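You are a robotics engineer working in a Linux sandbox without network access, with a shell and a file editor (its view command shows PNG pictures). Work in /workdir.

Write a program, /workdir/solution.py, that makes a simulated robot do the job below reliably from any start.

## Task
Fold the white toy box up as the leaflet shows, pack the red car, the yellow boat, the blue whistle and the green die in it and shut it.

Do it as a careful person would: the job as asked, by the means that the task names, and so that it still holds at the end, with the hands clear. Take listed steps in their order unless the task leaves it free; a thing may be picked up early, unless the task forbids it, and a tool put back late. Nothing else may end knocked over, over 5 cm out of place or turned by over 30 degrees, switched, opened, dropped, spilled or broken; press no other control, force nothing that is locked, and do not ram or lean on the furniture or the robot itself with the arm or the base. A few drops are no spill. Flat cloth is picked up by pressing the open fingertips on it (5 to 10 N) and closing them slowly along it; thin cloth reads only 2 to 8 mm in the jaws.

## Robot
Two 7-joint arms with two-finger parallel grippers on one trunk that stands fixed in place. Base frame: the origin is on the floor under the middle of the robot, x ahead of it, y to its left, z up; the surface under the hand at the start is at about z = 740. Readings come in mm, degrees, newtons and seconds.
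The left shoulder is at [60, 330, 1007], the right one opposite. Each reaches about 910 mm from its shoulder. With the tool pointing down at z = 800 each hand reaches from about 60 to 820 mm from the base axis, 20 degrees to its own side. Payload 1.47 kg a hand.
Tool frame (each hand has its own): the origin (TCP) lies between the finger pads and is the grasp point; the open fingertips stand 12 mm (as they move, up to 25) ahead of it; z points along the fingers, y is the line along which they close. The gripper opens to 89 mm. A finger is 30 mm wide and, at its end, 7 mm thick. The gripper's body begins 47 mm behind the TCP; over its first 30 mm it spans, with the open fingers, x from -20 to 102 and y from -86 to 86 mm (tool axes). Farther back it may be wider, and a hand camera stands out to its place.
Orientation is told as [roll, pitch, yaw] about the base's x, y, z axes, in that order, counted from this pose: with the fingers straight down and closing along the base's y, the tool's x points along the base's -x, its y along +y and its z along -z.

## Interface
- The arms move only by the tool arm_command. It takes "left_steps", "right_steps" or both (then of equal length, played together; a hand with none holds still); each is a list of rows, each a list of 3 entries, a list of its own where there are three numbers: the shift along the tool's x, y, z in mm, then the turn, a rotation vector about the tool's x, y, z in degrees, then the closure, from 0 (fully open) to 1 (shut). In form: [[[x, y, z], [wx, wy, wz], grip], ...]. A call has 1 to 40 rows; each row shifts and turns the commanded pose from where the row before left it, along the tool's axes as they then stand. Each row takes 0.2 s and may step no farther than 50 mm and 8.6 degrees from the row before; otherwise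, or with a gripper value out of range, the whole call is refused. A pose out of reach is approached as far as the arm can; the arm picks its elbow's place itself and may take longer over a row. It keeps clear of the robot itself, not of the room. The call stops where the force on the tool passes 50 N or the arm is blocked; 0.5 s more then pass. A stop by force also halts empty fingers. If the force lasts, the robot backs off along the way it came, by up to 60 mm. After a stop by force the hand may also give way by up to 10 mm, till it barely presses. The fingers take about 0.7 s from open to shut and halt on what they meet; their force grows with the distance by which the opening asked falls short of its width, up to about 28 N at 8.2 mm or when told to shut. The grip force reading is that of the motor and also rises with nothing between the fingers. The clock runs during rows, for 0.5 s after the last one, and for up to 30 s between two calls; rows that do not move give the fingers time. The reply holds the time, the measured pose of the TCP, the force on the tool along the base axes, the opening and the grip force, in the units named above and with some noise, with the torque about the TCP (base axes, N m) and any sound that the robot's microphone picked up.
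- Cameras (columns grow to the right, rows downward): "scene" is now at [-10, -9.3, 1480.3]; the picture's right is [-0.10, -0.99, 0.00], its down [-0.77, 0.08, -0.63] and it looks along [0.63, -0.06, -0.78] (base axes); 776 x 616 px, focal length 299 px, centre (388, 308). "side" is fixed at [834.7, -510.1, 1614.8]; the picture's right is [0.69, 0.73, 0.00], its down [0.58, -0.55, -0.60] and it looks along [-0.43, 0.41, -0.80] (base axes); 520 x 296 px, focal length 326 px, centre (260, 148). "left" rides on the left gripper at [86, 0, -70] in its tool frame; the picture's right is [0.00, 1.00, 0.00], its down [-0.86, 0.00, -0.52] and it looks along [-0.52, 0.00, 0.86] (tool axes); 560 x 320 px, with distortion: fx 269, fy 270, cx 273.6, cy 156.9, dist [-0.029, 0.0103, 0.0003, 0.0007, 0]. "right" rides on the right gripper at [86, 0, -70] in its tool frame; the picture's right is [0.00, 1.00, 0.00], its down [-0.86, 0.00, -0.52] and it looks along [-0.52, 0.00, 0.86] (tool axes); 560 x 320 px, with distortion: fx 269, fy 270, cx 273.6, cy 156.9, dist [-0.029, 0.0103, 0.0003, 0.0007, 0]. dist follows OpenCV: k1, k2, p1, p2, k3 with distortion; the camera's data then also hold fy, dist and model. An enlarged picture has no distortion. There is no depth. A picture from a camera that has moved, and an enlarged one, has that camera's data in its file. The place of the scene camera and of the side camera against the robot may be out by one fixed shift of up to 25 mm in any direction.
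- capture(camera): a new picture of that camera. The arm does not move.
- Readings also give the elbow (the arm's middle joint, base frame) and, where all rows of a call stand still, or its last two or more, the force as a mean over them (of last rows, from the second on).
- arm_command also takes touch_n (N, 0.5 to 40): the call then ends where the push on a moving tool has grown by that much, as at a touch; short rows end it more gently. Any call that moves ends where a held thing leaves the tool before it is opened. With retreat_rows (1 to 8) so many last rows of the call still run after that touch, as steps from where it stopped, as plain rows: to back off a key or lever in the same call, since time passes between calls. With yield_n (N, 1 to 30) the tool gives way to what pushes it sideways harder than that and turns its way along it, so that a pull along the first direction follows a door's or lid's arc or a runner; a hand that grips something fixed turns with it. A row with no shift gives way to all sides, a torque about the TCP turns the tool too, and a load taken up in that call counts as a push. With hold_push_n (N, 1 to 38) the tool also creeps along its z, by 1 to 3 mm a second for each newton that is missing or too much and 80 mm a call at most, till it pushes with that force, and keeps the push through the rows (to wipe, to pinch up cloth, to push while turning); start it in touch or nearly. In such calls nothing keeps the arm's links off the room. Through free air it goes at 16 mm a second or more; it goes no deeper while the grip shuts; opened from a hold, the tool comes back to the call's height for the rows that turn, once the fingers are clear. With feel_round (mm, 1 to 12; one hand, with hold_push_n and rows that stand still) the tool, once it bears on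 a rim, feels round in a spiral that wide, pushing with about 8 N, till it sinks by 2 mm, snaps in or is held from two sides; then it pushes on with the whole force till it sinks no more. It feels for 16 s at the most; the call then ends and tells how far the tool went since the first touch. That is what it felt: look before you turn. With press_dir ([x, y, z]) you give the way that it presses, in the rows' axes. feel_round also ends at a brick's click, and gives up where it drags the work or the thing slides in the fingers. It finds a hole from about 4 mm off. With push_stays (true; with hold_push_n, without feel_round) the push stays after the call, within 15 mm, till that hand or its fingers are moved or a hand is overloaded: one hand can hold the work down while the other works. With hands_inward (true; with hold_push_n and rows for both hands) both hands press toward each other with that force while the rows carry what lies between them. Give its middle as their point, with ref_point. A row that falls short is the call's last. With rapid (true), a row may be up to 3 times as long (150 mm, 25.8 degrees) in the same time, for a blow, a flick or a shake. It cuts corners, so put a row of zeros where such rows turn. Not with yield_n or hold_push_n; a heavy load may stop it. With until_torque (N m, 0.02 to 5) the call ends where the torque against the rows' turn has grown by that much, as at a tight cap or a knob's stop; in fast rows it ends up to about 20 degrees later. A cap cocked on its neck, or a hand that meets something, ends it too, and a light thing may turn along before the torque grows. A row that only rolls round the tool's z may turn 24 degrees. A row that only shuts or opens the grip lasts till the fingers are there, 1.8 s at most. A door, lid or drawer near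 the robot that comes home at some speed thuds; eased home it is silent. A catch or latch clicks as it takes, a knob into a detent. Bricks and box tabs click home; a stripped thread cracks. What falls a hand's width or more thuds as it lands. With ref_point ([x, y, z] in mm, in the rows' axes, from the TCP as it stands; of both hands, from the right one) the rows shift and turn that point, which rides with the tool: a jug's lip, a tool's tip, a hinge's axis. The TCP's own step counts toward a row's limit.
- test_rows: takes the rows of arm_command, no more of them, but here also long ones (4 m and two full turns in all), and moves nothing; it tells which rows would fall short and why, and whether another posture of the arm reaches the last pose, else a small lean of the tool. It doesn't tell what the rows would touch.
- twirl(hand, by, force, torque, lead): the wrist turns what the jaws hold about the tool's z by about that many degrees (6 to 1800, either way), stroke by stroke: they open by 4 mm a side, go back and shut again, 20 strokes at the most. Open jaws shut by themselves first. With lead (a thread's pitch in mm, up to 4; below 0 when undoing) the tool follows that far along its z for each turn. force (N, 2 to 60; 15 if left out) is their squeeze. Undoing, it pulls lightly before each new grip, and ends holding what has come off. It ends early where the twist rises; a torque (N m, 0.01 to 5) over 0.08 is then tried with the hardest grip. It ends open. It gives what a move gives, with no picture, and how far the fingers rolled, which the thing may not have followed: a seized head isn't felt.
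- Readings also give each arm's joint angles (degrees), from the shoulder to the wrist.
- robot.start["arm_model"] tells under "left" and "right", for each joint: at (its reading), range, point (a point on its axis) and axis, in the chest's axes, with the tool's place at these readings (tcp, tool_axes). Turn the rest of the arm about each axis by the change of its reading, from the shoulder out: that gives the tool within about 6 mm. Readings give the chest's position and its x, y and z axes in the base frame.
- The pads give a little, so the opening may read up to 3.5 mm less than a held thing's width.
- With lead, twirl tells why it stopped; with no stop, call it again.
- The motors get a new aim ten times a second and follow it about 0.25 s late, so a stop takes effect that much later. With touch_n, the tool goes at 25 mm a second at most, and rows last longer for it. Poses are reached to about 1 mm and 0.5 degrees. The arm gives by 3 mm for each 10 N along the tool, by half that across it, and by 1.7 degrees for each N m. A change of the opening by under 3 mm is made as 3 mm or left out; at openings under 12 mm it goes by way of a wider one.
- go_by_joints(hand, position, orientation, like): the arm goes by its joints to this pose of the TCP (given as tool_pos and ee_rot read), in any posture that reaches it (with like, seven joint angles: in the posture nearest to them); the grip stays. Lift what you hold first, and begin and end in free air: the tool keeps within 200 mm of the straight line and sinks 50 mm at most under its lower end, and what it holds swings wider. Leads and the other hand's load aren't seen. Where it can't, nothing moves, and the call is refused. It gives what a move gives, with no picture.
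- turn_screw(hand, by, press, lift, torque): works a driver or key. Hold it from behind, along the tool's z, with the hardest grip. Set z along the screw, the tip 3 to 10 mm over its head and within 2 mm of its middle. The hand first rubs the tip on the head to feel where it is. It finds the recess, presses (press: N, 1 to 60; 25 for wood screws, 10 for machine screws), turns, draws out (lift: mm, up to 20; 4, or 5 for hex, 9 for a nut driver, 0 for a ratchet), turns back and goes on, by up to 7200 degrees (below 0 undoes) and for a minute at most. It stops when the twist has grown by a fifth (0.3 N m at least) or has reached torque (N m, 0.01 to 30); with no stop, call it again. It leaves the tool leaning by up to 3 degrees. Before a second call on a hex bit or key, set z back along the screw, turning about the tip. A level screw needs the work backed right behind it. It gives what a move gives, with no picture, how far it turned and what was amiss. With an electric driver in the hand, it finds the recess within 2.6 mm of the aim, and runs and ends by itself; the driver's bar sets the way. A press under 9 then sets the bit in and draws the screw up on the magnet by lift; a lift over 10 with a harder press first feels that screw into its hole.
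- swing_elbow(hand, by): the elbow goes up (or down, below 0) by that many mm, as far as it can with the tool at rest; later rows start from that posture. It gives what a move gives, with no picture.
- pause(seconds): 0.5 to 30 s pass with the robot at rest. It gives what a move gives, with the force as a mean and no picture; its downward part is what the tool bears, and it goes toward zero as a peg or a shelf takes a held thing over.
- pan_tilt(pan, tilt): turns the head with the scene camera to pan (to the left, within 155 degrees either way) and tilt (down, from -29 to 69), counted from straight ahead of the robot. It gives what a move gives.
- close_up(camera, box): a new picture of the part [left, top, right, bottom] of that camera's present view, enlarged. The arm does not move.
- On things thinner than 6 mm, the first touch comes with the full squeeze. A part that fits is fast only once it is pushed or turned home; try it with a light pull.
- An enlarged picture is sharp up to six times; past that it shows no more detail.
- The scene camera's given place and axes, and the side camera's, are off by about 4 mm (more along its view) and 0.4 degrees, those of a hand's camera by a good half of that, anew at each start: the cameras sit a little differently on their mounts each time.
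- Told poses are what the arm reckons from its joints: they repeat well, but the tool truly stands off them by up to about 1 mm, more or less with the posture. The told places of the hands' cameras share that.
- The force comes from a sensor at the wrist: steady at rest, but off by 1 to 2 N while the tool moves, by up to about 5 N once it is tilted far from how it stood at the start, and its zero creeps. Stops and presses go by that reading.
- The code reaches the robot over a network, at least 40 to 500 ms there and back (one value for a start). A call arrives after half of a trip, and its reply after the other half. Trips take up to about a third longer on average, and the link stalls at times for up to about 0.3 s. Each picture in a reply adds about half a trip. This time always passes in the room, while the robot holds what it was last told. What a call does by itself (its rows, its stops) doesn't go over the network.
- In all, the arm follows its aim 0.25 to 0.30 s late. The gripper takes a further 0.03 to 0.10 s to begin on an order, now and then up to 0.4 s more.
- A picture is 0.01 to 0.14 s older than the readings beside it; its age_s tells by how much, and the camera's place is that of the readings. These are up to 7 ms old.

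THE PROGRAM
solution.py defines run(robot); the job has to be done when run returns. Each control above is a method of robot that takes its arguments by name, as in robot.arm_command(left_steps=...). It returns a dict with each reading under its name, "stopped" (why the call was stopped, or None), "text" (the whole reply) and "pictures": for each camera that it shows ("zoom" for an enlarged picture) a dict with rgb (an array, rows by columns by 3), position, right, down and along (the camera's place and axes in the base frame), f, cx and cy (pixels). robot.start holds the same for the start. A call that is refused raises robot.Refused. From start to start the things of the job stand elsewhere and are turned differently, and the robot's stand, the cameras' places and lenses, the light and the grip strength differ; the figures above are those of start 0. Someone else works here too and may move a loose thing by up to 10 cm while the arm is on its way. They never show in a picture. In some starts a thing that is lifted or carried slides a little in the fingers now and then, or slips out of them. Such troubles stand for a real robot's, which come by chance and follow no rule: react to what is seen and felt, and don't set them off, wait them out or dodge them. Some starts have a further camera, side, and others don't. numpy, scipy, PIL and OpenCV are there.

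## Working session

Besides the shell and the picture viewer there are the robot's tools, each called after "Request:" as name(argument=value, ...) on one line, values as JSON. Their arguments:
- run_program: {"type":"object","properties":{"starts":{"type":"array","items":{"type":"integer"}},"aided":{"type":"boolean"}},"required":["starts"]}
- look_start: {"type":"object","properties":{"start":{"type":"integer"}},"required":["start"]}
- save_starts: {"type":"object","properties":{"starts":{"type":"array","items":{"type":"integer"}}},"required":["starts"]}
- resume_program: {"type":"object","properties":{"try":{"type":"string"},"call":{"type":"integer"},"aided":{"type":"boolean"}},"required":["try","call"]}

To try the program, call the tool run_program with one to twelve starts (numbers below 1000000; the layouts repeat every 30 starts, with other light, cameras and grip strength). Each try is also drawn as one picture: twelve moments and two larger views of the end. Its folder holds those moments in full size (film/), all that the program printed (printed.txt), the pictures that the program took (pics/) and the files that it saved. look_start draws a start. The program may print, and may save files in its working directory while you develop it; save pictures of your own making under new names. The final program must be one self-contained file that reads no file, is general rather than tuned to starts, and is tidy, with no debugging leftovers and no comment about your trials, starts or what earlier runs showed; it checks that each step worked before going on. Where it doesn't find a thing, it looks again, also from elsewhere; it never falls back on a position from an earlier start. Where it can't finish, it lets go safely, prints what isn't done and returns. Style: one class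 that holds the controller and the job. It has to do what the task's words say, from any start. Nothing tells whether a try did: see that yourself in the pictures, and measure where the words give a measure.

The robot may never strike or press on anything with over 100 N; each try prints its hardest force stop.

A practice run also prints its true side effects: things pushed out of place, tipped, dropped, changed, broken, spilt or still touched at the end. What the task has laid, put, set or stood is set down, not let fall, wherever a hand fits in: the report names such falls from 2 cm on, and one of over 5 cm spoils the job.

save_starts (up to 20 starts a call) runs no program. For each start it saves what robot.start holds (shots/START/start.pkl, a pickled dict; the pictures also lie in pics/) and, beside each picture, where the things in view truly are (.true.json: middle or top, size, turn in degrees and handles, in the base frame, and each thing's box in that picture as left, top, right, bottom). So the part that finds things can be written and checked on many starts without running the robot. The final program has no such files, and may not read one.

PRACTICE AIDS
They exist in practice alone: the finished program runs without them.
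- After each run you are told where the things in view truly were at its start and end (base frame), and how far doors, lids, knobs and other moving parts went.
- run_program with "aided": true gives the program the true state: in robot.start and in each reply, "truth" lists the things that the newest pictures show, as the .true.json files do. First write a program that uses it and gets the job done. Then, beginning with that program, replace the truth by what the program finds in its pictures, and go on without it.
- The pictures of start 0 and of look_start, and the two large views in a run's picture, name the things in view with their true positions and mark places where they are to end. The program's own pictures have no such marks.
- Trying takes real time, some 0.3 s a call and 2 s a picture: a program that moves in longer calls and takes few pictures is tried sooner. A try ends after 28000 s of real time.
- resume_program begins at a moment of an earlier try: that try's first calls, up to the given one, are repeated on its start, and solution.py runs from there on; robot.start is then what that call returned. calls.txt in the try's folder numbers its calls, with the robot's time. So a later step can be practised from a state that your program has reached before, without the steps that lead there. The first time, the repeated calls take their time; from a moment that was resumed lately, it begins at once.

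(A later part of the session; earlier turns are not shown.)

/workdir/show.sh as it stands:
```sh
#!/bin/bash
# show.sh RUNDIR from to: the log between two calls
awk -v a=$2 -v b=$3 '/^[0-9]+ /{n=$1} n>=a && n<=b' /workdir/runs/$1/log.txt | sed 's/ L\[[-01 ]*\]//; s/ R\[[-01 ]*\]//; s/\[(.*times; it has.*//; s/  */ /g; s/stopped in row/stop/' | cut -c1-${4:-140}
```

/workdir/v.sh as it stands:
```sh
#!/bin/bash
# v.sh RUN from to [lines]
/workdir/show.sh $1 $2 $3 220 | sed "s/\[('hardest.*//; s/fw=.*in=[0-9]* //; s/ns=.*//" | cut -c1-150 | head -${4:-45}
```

View /tmp/o.png

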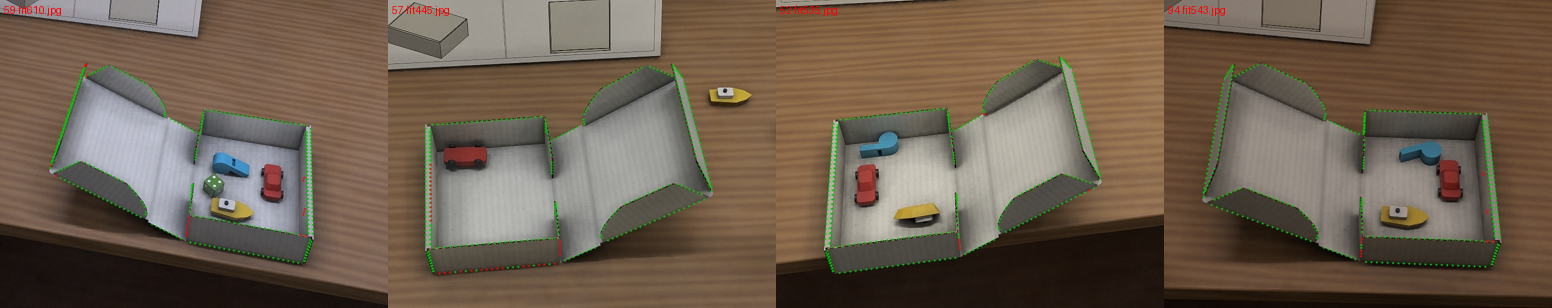

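```bash
cd /workdir && for r in 083_start103 082_start57 079_start73 082_start103 083_start57; do echo "== $r $(grep -m1 '  table' runs/$r/log.txt | sed 's/mount.*goal//; s/np.float64//g' | cut -c1-70)"; grep "passed its limit" runs/$r/log.txt | grep -v Trying | cut -c1-75; grep -A4 "STEP 8" runs/$r/log.txt | grep -m1 SEE | cut -c1-70; done; ./v.sh 082_start57 436 462 26 | grep -v SEE | cut -c1-100; grep -c "" /dev/null; grep -l "passed its limit" runs/0{7[5-9],8}*/log.txt | wc -l; ls -d runs/0{7[5-9],8}*/ | wc -l;  grep -h "passed its limit" runs/0{7[5-8],82}*/log.txt | grep -v Trying | cut -c1-60
```

```text
== 083_start103   table 740.7 edge 212  {'x': (374.0), 'y': (50.0), 'yaw': (-90.0)}
329 642s r[-143.6  212.4    0.1] w0.0 e313 L[0 1 3] R[ 0 -1  2]   stopped i
  SEE 318 scene 0.92 [383.9  48.8 270. ]  tilt=41 fw=90 top=92 in=90 f
== 082_start57   table 740.2 edge 311  {'x': (471.0), 'y': (50.0), 'yaw': (-90.0)}
445 723s r[-146.6  210.3    0.9] w0.0 e294 L[-1  2  3] R[0 0 0]  box[473  3
  SEE 438 scene 0.93 [474.2  50.  269.1]  tilt=39 fw=90 top=91 in=90 b
== 079_start73   table 740.6 edge 210  {'x': (370.5), 'y': (50.0), 'yaw': (-90.0)}
93 121s r[-155.6   19.6    0.1] w0.0 e261 L[0 2 3] R[0 0 0]  box[417 -34 74
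  SEE 419 scene 0.91 [370.9  49.7 269. ]  tilt=41 fw=90 top=90 in=90 f
== 082_start103   table 740.8 edge 212  {'x': (374.0), 'y': (50.0), 'yaw': (-90.0)}
  SEE 321 scene 0.93 [381.9  47.9 270. ]  tilt=40 fw=90 top=92 in=90 f
== 083_start57   table 740.2 edge 311  {'x': (471.0), 'y': (50.0), 'yaw': (-90.0)}
  SEE 329 scene 0.92 [476.9  48.2 269.1]  tilt=41 fw=90 top=92 in=90 f
436 709s go_by_joints l[ -78.7 -263.4 280. ] w0.0 e335 
STEP 8 at call 437, 709s: fold the near wing
439 714s go_by_joints l[ 44.5 169.1 217.3] w0.0 e232 
440 716s l[ 44.2 167.5 7.3] w0.0 e196 
441 718s l[ 44.2 167. 1.3] w0.0 e198 L[-7 5 33] Lbe=86 box[473 33 787] 179/40 
443 720s go_by_joints r[-146. 212. 217.5] w0.0 e281 L[-7 4 33] 
444 722s r[-147.6 210.2 2.9] w0.0 e293 L[-7 5 33] 
445 723s r[-146.6 210.3 0.9] w0.0 e294 L[-1 2 3] box[473 33 787] 179/39 stop 2 (right hand): the for
Trying again: the right hand did not get there: stop 2 (right hand): the force on the tool passed it
446 724s r[-146.3 209.8 0.9] w11.7 e294 L[-2 1 3] R[0 1 2] 
447 726s r[-147. 210. 60.4] w12.1 e282 L[-2 2 4] 
448 727s l[ 44.4 166.7 16.2] w0.0 e202 
449 729s r[-146.4 210.8 217.8] w12.1 e283 
450 730s go_by_joints r[-68. 365.1 280.2] w12.1 e334 
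451 732s l[ 44.8 166.2 217.9] w0.0 e239 
452 735s go_by_joints l[ -77.8 -261.6 279.9] w0.0 e334 
454 739s go_by_joints l[ 45.6 167.1 217.8] w0.0 e232 
455 742s l[ 44.3 169.2 7.9] w0.0 e194 
456 744s l[ 43.8 168.3 1.4] w0.0 e196 L[-6 4 31] box[473 33 787] 179/40 
457 745s l[ 43.9 168.3 1.3] w0.0 e197 L[-7 6 37] box[473 32 788] 179/40 
459 748s go_by_joints r[-145.9 212.7 219.1] w12.1 e281 L[-7 5 37] box[473 32 788] 179/41 
0
4
73
445 723s r[-146.6  210.3    0.9] w0.0 e294 L[-1  2  3] R[0 0
```

```bash
cd /workdir && ./v.sh 083_start57 424 450 40 | grep -v SEE | cut -c1-110 | head -32
```

```text
424 724s l[-84. -0.5 233.4] w35.9 e290 
425 727s go_by_joints l[ -79.7 -315.8 279.6] w35.9 e334 
 TOY 428 scene red car misfit 0.20 [ 56.2 -77.3] err[36.5 7.3 -0.5]
429 731s go_by_joints l[ 56.7 -89.8 233.2] w35.9 e280 
430 733s l[ 56. -90.2 93. ] w76.0 e262 
 TOY 431 left red car misfit 0.49 [ 7.7 -31. ] err[-12.3 -38.6 1. ]
432 735s l[ 55.5 -91.2 233.4] w76.0 e281 
433 736s go_by_joints l[ 7. -31.1 233.7] w76.0 e274 
434 738s l[ 8.2 -30. 92.9] w76.0 e247 
 TOY 435 left red car misfit 0.43 [ 22.2 -54.2] err[ 2.4 -15.5 -0.4]
436 740s l[ 22.7 -45.9 30.8] w76.0 e233 
437 742s l[ 22.6 -45.5 7. ] w76.0 e226 stop 6 (left hand): the force on the tool changed by as much 
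438 744s l[ 22.6 -45.9 -0.5] w35.1 e226 L[0 1 3] box[480 -4 741] 179/0 
439 748s l[ 19.6 -34.7 21.1] w35.1 e248 
440 750s l[ 19.4 -34.5 13.4] w35.1 e246 box[480 -3 741] 179/0 stop 4 (left hand): the force on the tool change
441 751s l[ 20.4 -34.6 14.5] w46.8 e246 box[479 2 741] -180/0 
442 752s l[ 20.2 -34.4 99.8] w46.8 e264 box[479 3 741] -180/0 
443 753s l[ 19.1 -34.1 232.8] w46.8 e279 
444 756s go_by_joints l[ -80.3 -314.4 280.1] w46.8 e334 lid=-1 
 TOY 447 scene red car misfit 0.10 [ 68.9 -30. ] err[3.9 0.8 0.4]
 TOY 450 scene red car misfit 0.10 [ 68.8 -29.9] err[3.9 0.7 0.4]
```

```bash
cd /workdir; cat /tmp/ed.py; cat mkfinal.sh mk2.sh; wc -l dev/job.py; cat dev/inj.txt
```

```text
s=open('/workdir/dev/job.py').read()
def rep(a,b,n=1):
    global s
    assert s.count(a)==n,(s.count(a),a)
    s=s.replace(a,b)
def cut(start,end,new):
    global s
    i=s.index(start); k=s.index(end,i); assert s.count(start)==1,start
    s=s[:i]+new+s[k:]
def save(): open('/workdir/dev/job.py','w').write(s)
#!/bin/bash
{ cat dev/job.py; printf '\n\ndef run(robot):\n    Job(robot).run()\n'; } > solution.py
python3 -c "import ast;ast.parse(open('/workdir/solution.py').read())" && wc -l solution.py
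#!/bin/bash
cat /workdir/dev/job.py /workdir/dev/aid.py - > /workdir/solution.py
python3 -m py_compile /workdir/solution.py
1433 dev/job.py
def body(j):
    rng=np.random.default_rng(int(j.state['left_tool_pos'][0]*10+j.state['right_tool_pos'][2]*10)); done=[]
    plain=j.carry
    def carry(hand,goal,camera):
        key=np.array([(goal-j.centre)@j.across,(goal-j.centre)@j.along]).round()
        if j.clicks<2 or np.abs(key).max()>60 or any(np.abs(key-k).max()<4 for k in done): return plain(hand,goal,camera)
        done.append(key)
        way=list(j.low_way(hand,goal,camera))
        ab=np.array([[(p-j.centre)@j.across,(p-j.centre)@j.along] for p,_,_ in way])
        d=np.hypot(np.maximum(abs(ab[:,0])-86,0),np.maximum(abs(ab[:,1]-80)-152,0))
        inside=(abs(ab[:,0])<60)&(abs(ab[:,1])<45)
        c=[i for i in range(2,len(way)-1) if d[i]<90 and not inside[i]] or [len(way)-3]
        k=int(rng.choice(c)); w=j.state[hand+'_gripper_width']+12
        print('LETGO at',ab[k-1],'z %.0f'%(way[k-1][0][2]-j.table))
        j.move(hand,*way[:k],*[(p+(20*UP if i>1 else 0),f,w) for i,(p,f,_) in enumerate(way[k:-1])],speed=150)
        raise RuntimeError('let go on purpose')
    Aid.carry=staticmethod(carry)
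    j.cap=860
    j.play(0,15)
    if rng.random()<0.4:
        print('LETGO lid pressed down')
        j.travel(j.front_hand,*j.tucking(-64,61,20)); j.pressed[j.front_hand]=j.press(j.front_hand,15)
        j.travel(j.lid_hand,j.at(0,190,115),tool_frame(j.across,j.along,20),0.0)
        j.move(j.lid_hand,(j.at(0,200,9),j.aim[j.lid_hand][1],0.0),speed=50,loose=20); j.wait(8)
        j.withdraw(j.lid_hand); j.withdraw(j.front_hand)
        j.box['back wall']=8.
    j.play(16,16)
```

```bash
cd /workdir; sed -n 1,420p dev/job.py
```

```text
"""Fold the toy box, pack the four toys in it and shut it.

The blank is a tree of hinged panels, which is fitted to the camera pictures before and after every step.
One hand pins the card while the other raises a panel and holds it folded too far, so that it springs back to upright.
Lengths are in mm, angles in degrees, forces in newtons.
"""
import re
from itertools import product

import cv2
import numpy as np
from scipy.spatial.transform import Rotation

UP = np.array([0.0, 0.0, 1.0])
DOWNWARD = np.diag([-1.0, 1.0, -1.0])
HANDS = ("left", "right")
OPEN = 89.0
FINGER = 15.0
PRY = 11.5
SHOULDER = {"left": np.array([60.0, 330.0, 1007.0]), "right": np.array([60.0, -330.0, 1007.0])}


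# The blank, in mm from the middle of its floor: across it, and along it toward the lid.
# Each panel has its parent and its outline; the outline begins with the crease.
PANELS = {
    "floor": (None, [(-86, 72), (86, 72), (86, -72), (-86, -72)]),
    "front wall": ("floor", [(-86.5, -72), (86.5, -72), (86.5, -124.1), (-86.5, -124.1)]),
    "wall top": ("front wall", [(-86, -124.1), (86, -124.1), (86, -128.9), (-86, -128.9)]),
    "inner wall": ("wall top", [(-84, -128.9), (84, -128.9), (81, -180.5), (-81, -180.5)]),
    "back wall": (None, [(-86, 72), (86, 72), (86, 124.1), (-86, 124.1)]),
    "lid": ("back wall", [(-83.3, 124.1), (83.3, 124.1), (83.3, 261.1), (-83.3, 261.1)]),
    "flap": ("lid", [(-78.5, 261.1), (78.5, 261.1), (66.5, 305.5), (-66.5, 305.5)]),
}
SIDES = {"near": -1, "far": 1}
PANELS.update({
    side + name: (parent.replace("*", side), [(sign * a, b) for a, b in outline])
    for side, sign in SIDES.items() for name, parent, outline in [
        (" side", "floor", [(86, -70.5), (86, 70.5), (138.3, 70.5), (138.3, -70.5)]),
        (" front ear", "* side", [(88, -69.7), (137, -69.7), (137, -110), (127, -130), (88, -130)]),
        (" back ear", "* side", [(88, 69.7), (137, 69.7), (137, 106.5), (127, 126.5), (88, 126.5)]),
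        (" wing", "lid", [(82.5, 257), (82.5, 129), (100, 136), (114, 154), (127.5, 178), (127.5, 239)])]})
# Each toy's length, width and height, its hue from and to, and its place in the box.
TOYS = {"red car": ((52, 28, 19), (-15, 14), (20, -34)), "yellow boat": ((55, 26, 20), (39, 68), (-32, 24)),
        "blue whistle": ((48, 24, 17), (175, 230), (32, 28)), "green die": ((20, 20, 20), (75, 135), (-42, -36))}
# Held by its wheels, the car can swing about an axle.
HELD_END_TO_END = ("red car",)
POSE = {"x": 30.0, "y": 30.0, "yaw": 10.0}
MOUNT = ("dx", "dy", "dz", "rx", "ry", "rz")


def unit(v):
    v = np.asarray(v, float)
    return v / np.linalg.norm(v)


def turn(axis, degrees):
    return Rotation.from_rotvec(unit(axis) * np.radians(degrees)).as_matrix()


def cos(degrees):
    return np.cos(np.radians(degrees))


def sin(degrees):
    return np.sin(np.radians(degrees))


def heading(v):
    return np.degrees(np.arctan2(v[1], v[0]))


def tool_frame(camera, toward=None, lean=0.0):
    """Fingers down, hand camera on the side `camera`, wrist leaning `toward`."""
    x = unit([camera[0], camera[1], 0.0])
    frame = np.column_stack([x, np.cross(-UP, x), -UP])
    return frame if not lean else turn(np.cross(UP, toward), lean) @ frame


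def tip_reach(width):
    """How far the fingertips stand ahead of the TCP at this opening."""
    return np.sqrt(55.0 ** 2 - (width / 2 - 8.2) ** 2) - 30.8


def project(picture, points):
    """Pixel of each base-frame point."""
    rays = np.asarray(points, float) - picture["position"]
    depth = np.maximum(rays @ picture["along"], 1.0)
    x, y = rays @ picture["right"] / depth, rays @ picture["down"] / depth
    if picture.get("dist") is not None:
        k1, k2, p1, p2, k3 = picture["dist"]
        r2 = np.minimum(x * x + y * y, 2.0)
        gain = 1 + r2 * (k1 + r2 * (k2 + r2 * k3))
        x, y = x * gain + 2 * p1 * x * y + p2 * (r2 + 2 * x * x), y * gain + p1 * (r2 + 2 * y * y) + 2 * p2 * x * y
    return np.stack([picture["f"] * x + picture["cx"], picture.get("fy", picture["f"]) * y + picture["cy"]], -1)


def sample(image, pixels):
    pixels = (pixels - 0.5).astype(np.float32)
    return cv2.remap(image, pixels[..., 0], pixels[..., 1], cv2.INTER_LINEAR)


def remounted(picture, model):
    """The picture with its camera shifted and turned by the model's mount errors."""
    errors = np.array([model.get(k, 0.0) for k in MOUNT])
    spin = Rotation.from_rotvec(errors[3:], degrees=True).as_matrix()
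    return {**picture, "position": picture["position"] + errors[:3], **{k: spin @ picture[k] for k in ("right", "down", "along")}}


def hinge(outline, degrees):
    """The motion that folds a panel up about its crease."""
    start, end, beyond = (np.r_[corner, 0.0] for corner in outline[:3])
    axis = (end - start) * np.sign(np.cross(end - start, beyond - start)[2])
    motion = np.eye(4)
    motion[:3, :3] = cv2.Rodrigues(unit(axis) * np.radians(degrees))[0]
    motion[:3, 3] = start - motion[:3, :3] @ start
    return motion


def family(name):
    """A panel and all that hang on it."""
    return [name] + [panel for child, (parent, _) in PANELS.items() if parent == name for panel in family(child)]


def rim(outline):
    """Points round a panel, with the outward direction at each."""
    corners = np.array(outline, float)
    points, normals = [], []
    for start, end in zip(corners, np.roll(corners, -1, 0)):
        count = int(np.linalg.norm(end - start) / 6)
        normal = unit([end[1] - start[1], start[0] - end[0]])
        points += [start + (end - start) * (i + 1) / (count + 1) for i in range(count)]
        normals += [normal * np.sign(normal @ (start - corners.mean(0)))] * count
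    return np.array(points), np.array(normals)


def intrusion(things, tip, frame, fingers):
    """How deep any of these points reaches into the fingers' room (back, front, side, end), the gripper's body or its camera."""
    x, y, z = ((things - tip) @ frame).T
    return max(np.minimum.reduce([x - back, front - x, side - abs(y), end - z]).max(initial=0)
               for back, front, side, end in [fingers, (-42, 42, 92, -50), (0, 110, 50, -58)])


class Job:
    """Folds, packs and shuts the box. A step that goes wrong raises RuntimeError, and is looked at and tried again."""

    def __init__(self, robot):
        self.robot = robot
        self.state = dict(robot.start)
        self.table = 740.0
        self.edge = 0.0
        self.pressed = {}
        self.mount = {}
        self.gains = {}
        self.toys = {}
        self.grips = []
        self.clicks = 0
        self.leeway = dict.fromkeys(HANDS, 5.0)
        self.box = {"x": 500.0, "y": 0.0, "yaw": 90.0, **dict.fromkeys(PANELS, 0.0)}
        self.seen = dict(self.box)
        self.grid = self.ground((100, -700), (1100, 700), 4.0)
        self.room = np.ones(self.grid.shape[:2])
        rims = [rim(outline) for _, outline in PANELS.values()]
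        self.rim_point, self.rim_normal = (np.vstack(part) for part in zip(*rims))
        self.rim_panel = np.concatenate([[i] * len(points) for i, (points, _) in enumerate(rims)])
        self.aim = {h: self.pose(h) for h in HANDS}
        self.width = {h: float(np.clip(self.state[h + "_gripper_width"], 0, OPEN)) for h in HANDS}

    # ------------------------------------------------------------ motion
    def call(self, control, **arguments):
        try:
            reply = getattr(self.robot, control)(**arguments)
        except self.robot.Refused as refusal:
            raise RuntimeError("%s was refused: %s" % (control, refusal))
        self.state.update(reply)
        self.clicks += str(reply.get("heard")).count("click")
        if reply.get("stopped"):
            self.aim = {hand: self.pose(hand) for hand in HANDS}
            self.pressed = dict.fromkeys(self.pressed, np.zeros(3))
        return reply

    def pose(self, hand):
        angles = Rotation.from_euler("xyz", self.state[hand + "_ee_rot"], degrees=True)
        return np.array(self.state[hand + "_tool_pos"], float), angles.as_matrix() @ DOWNWARD

    def force(self, hand):
        return np.array(self.state[hand + "_force"], float)

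    def tip(self, hand):
        place, frame = self.pose(hand)
        return place + frame[:, 2] * tip_reach(self.state[hand + "_gripper_width"])

    def split(self, hand, frame):
        """A tool frame as (lean vector, heading of the camera), clear of the wrist's dead angle."""
        axis = np.cross(-UP, frame[:, 2])
        size = np.linalg.norm(axis)
        lean = axis / max(size, 1e-9) * np.arctan2(size, -frame[2, 2])
        azimuth = heading(Rotation.from_rotvec(-lean).apply(frame[:, 0]))
        dead = 160.0 if hand == "left" else 200.0
        return np.r_[lean, (azimuth - dead) % 360 + dead - 360]

    def between(self, hand, first, last, share):
        """A frame on the way from one to another."""
        mix = self.split(hand, first) * (1 - share) + self.split(hand, last) * share
        return Rotation.from_rotvec(mix[:3]).as_matrix() @ tool_frame([cos(mix[3]), sin(mix[3])])

    def rows(self, hand, way, speed):
        """Rows through waypoints (fingertip place, frame, opening), the waypoint of each row, and the last pose."""
        (place, frame), width = self.aim[hand], self.width[hand]
        rows, legs = [], []
        for leg, (goal, goal_frame, goal_width) in enumerate(way):
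            start, start_frame, start_width = place + frame[:, 2] * tip_reach(width), frame, width
            change = self.split(hand, goal_frame) - self.split(hand, frame)
            swing = np.degrees(np.linalg.norm(change[:3])) + abs(change[3])
            count = int(np.ceil(max(np.linalg.norm(goal - start) / (0.2 * speed), abs(goal_width - width) / (0.2 * speed),
                                    swing / min(8.0, 0.2 * speed), 1.0)))
            for share in np.arange(1, count + 1) / count:
                new_frame = self.between(hand, start_frame, goal_frame, share)
                width = start_width + (goal_width - start_width) * share
                new_place = start + (goal - start) * share - new_frame[:, 2] * tip_reach(width)
                rows.append([(frame.T @ (new_place - place)).tolist(),
                             Rotation.from_matrix(frame.T @ new_frame).as_rotvec(degrees=True).tolist(),
                             float(np.clip(1 - width / OPEN, 0, 1))])
                legs.append(leg)
                place, frame = new_place, new_frame
        return rows, legs, (place, frame)

    def move(self, hand, *way, speed=200.0, loose=8.0, **options):
        """Go through waypoints, also when something slides out of the fingers on the way.

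        Returns whether a touch ended the move; any other stop, or a miss by over `loose` mm, is trouble."""
        for _ in range(5):
            rows, legs, end = self.rows(hand, way, speed)
            for first in range(0, len(rows), 40):
                stop = self.call("arm_command", **{hand + "_steps": rows[first:first + 40]}, **options)["stopped"]
                if stop:
                    break
            row = re.search(r"row (\d+)", stop or "")
            done = min(first + int(row[1]), len(rows)) - 1 if row else len(rows) - 1
            self.width[hand] = OPEN * (1 - rows[done][2])
            if not stop or "left the tool" not in stop:
                break
            way = way[legs[done]:]
        miss = np.linalg.norm(self.pose(hand)[0] - end[0])
        if not stop and miss <= loose:
            self.aim[hand] = end
            return False
        self.settle(hand)
        if stop and "touch_n" in options:
            return True
        raise RuntimeError("the %s hand did not get there: %s" % (hand, stop or "%.0f mm short" % miss))

    def aimed(self, hand):
        place, frame = self.aim[hand]
        return place + frame[:, 2] * tip_reach(self.width[hand]), frame, self.width[hand]

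    def shift(self, hand, by, **options):
        tip, frame, width = self.aimed(hand)
        return self.move(hand, (tip + by, frame, width), **options)

    def settle(self, hand):
        """Take the measured pose of an unloaded hand as its aim."""
        self.aim[hand] = self.pose(hand)

    def jaws(self, hand, width):
        self.width[hand] = width
        self.call("arm_command", **{hand + "_steps": [[[0, 0, 0], [0, 0, 0], 1 - width / OPEN]]})
        return self.state[hand + "_gripper_width"]

    def push(self, hand, direction, newtons, steps, **options):
        """Force-controlled push along `direction` while the tool makes these steps."""
        frame = self.aim[hand][1]
        grip = 1 - self.width[hand] / OPEN
        rows = [[(frame.T @ step).tolist(), [0, 0, 0], grip] for step in steps]
        reply = self.call("arm_command", **{hand + "_steps": rows}, hold_push_n=newtons,
                          press_dir=(frame.T @ direction).tolist(), **options)
        self.aim[hand] = (self.pose(hand)[0], frame)
        return reply

    def rise(self, hand):
        """Go up clear of the box. Returns the height that is clear of it."""
        tip, frame, width = self.aimed(hand)
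        top = np.r_[tip[:2], self.box_top() + 85]
        if tip[2] < top[2] - 5:
            self.move(hand, (top, self.within_reach(hand, top, frame), width), loose=100)
        return top[2]

    def fly(self, hand, tip, frame):
        """Go through free air by the joints, which leaves the elbow up and not swung out."""
        place = tip - frame[:, 2] * tip_reach(self.width[hand])
        side, arm = np.sign(SHOULDER[hand][1]), heading(place - 250 * frame[:, 2] - SHOULDER[hand])
        try:
            reply = self.call("go_by_joints", hand=hand, position=place.tolist(),
                              orientation=Rotation.from_matrix(frame @ DOWNWARD).as_euler("xyz", degrees=True).tolist(),
                              like=[-side * arm, 0.0, 0.0, 100.0, 0.0, 75.0, side * (self.split(hand, frame)[3] - arm)])
        except RuntimeError:
            return self.move(hand, (tip, frame, self.width[hand]), loose=20)
        self.settle(hand)
        if reply["stopped"]:
            raise RuntimeError("the %s hand did not get there: %s" % (hand, reply["stopped"]))

    def travel(self, hand, goal, frame, width):
        """Up, across the box and down to a fingertip place, slowing as it comes near."""
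        over = np.r_[goal[:2], max(self.rise(hand), goal[2])]
        self.fly(hand, over, self.within_reach(hand, over, frame))
        way = [(goal + height * UP, frame, width) for height in (50, 14, 4, 0) if goal[2] + height <= over[2]]
        self.move(hand, (*self.aimed(hand)[:2], width), *way)

    def within_reach(self, hand, tip, frame):
        """The frame, leant as far as needed to reach the tip with the arm clear of a wall at the table's end."""
        side = np.sign(SHOULDER[hand][1])
        for _ in range(22):
            wrist = tip - 271 * frame[:, 2] - SHOULDER[hand]
            if np.linalg.norm(wrist) > 700:
                frame = turn(np.cross(UP, SHOULDER[hand] - tip), 2) @ frame
            elif side * wrist[1] > self.leeway[hand]:
                frame = turn([side, 0, 0], 2) @ frame
        return frame

    def nearest_hand(self, place):
        return min(HANDS, key=lambda hand: np.linalg.norm(place[:2] - SHOULDER[hand][:2]))

    def elbow_out(self, hand):
        """How far the elbow stands outside the upright plane through shoulder and wrist."""
        place, frame = self.pose(hand)
        normal = unit(np.cross(UP, place - 250 * frame[:, 2] - SHOULDER[hand]))
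        return (np.array(self.state[hand + "_elbow"]) - SHOULDER[hand]) @ normal * (1 if hand == "left" else -1)

    def tuck_elbow(self, hand):
        if self.elbow_out(hand) > 20:
            self.call("swing_elbow", hand=hand, by=150)

    def withdraw(self, hand):
        """Stop pressing, rise and park the arm out of the scene camera's way."""
        if hand in self.pressed:
            self.let_up(hand)
        park = np.array([400.0, SHOULDER[hand][1] * 0.95, self.table + 280])
        if np.linalg.norm(self.tip(hand) - park) > 20:
            self.rise(hand)
            self.fly(hand, park, tool_frame([1, 0]))

    def wait(self, seconds):
        self.call("pause", seconds=seconds)

    # ------------------------------------------------------------ seeing the box
    def panel_frames(self, model):
        """Each panel's motion from the flat drawing to the base frame."""
        along = np.array([cos(model["yaw"]), sin(model["yaw"]), 0.0])
        base = np.eye(4)
        base[:3] = np.column_stack([np.cross(along, UP) * np.sign(along[1]), along, UP, [model["x"], model["y"], self.table + 0.8]])
        frames = {None: base}
        for name, (parent, outline) in PANELS.items():
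            frames[name] = frames[parent] @ hinge(outline, model[name])
        return np.array([frames[name] for name in PANELS])

    def behind_arms(self, picture, points):
        """Which points the arms hide from this camera."""
        eye = picture["position"]
        rays = points - eye
        lengths = np.linalg.norm(rays, axis=-1)
        hidden = np.zeros(points.shape[:-1], bool)
        for hand in HANDS:
            place, frame = self.pose(hand)
            elbow, wrist = np.array(self.state[hand + "_elbow"]), place - 250 * frame[:, 2]
            jaw = frame[:, 1] * self.state[hand + "_gripper_width"] / 2
            links = [(place + side * jaw + 8 * frame[:, 2], place + side * jaw - 45 * frame[:, 2], 22) for side in (-1, 1)]
            if picture["camera"] != hand:
                links += [(place - 70 * frame[:, 2], wrist, 60), (wrist, elbow, 75), (elbow, SHOULDER[hand], 80),
                          (place + frame @ [86, 0, -70], place + frame @ [50, 0, -110], 30)]
            for start, end, radius in links:
                for ball in np.linspace(start, end, int(np.linalg.norm(end - start) / radius * 2) + 2) - eye:
                    depth = rays @ ball / lengths
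                    hidden |= (ball @ ball - depth ** 2 < radius ** 2) & (depth > 0) & (depth < lengths)
        return hidden

    def panel_hits(self, frames, eye, points):
        """For each panel and point, how far beyond the point the ray from the eye meets the panel."""
        hits = []
        for frame, (_, outline) in zip(frames, PANELS.values()):
            start, rays = (eye - frame[:3, 3]) @ frame[:3, :3], (points - eye) @ frame[:3, :3]
            share = -start[2] / np.where(abs(rays[:, 2]) < 1e-6, 1e-6, rays[:, 2])
            corners = np.array(outline, float)
            edges, spots = np.roll(corners, -1, 0) - corners, (start + share[:, None] * rays)[:, None, :2] - corners
            turns = edges[:, 0] * spots[..., 1] - edges[:, 1] * spots[..., 0]
            inside = (turns > 0).all(1) | (turns < 0).all(1)
            hits.append(np.where(inside, (share - 1) * np.linalg.norm(rays, axis=1), np.inf))
        return np.array(hits)

    def edges(self, picture, model, span):
        """Where the model's visible edges should be, and how the picture darkens across them within `span` mm."""
        view, frames = remounted(picture, model), self.panel_frames(model)
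        eye, own = view["position"], frames[self.rim_panel]
        facing = np.einsum("ij,ij->i", eye - own[:, :3, 3], own[:, :3, 2])
        flat = np.column_stack([self.rim_point, 0.8 * np.sign(facing), np.ones(len(own))])
        points = np.einsum("ijk,ik->ij", own[:, :3], flat)
        outward = np.einsum("ijk,ik->ij", own[:, :3, :2], self.rim_normal)
        others = np.arange(len(PANELS))[:, None] != self.rim_panel
        covered = ((self.panel_hits(frames, eye, points - 2 * outward) < 0) & others).any(0)
        continued = ((self.panel_hits(frames, eye, points + 3 * outward) < 12) & others).any(0)
        pixels = project(view, points)
        normals = (project(view, points + np.cross(outward, own[:, :3, 2])) - pixels) @ [[0, -1], [1, 0]]
        normals *= np.sign(np.einsum("ij,ij->i", normals, project(view, points + outward) - pixels))[:, None]
        normals /= np.maximum(np.linalg.norm(normals, axis=1, keepdims=True), 1e-9)
        inside = ((pixels > 6) & (pixels < np.array(picture["rgb"].shape[1::-1]) - 6)).all(1)
        seen = inside & ~covered & ~continued & ~self.behind_arms(view, points)
        if seen.sum() < 25:
            raise RuntimeError("the box is hidden")
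        distance = np.linalg.norm(points[seen] - eye, axis=1).mean()
        scale = view["f"] / distance
        offsets = np.arange(-int(2 * span * scale) - 4, int(2 * span * scale) + 5) / 2
        profile = sample(picture["white"], pixels[seen, None] + offsets[:, None] * normals[seen, None])
        steps = (profile[:, :-6] - profile[:, 6:]) / (np.maximum(profile[:, :-6], profile[:, 6:]).clip(0) + 40)
        steps = np.where(points[seen, 2:] > self.table + 12, np.maximum(steps, -0.8 * steps), steps)
        best = np.argmax(steps * (1 - 0.5 * (offsets[3:-3] / offsets[-3]) ** 2), axis=1)
        peak = np.maximum(steps - 0.5 * steps[np.arange(len(best)), best, None], 0) * (abs(np.arange(steps.shape[1]) - best[:, None]) < 5)
        return {"panel": self.rim_panel[seen], "flat": flat[seen], "pixel": pixels[seen], "normal": normals[seen], "scale": scale,
                "offset": peak @ offsets[3:-3] / (peak.sum(1) + 1e-9), "strength": np.clip(steps.max(1) / 0.3 - 0.2, 0, 1),
                "evidence": (np.minimum(steps.max(1), 0.6) - 0.12) @ np.clip(5 * abs(facing[seen]) / distance, 0.4, 1)}

    def fit(self, picture, model, free, spans=(10, 7, 4, 3, 2, 2)):
        """Adjust the `free` values of the model (name: how far it may be off) to the edges in the picture."""
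```

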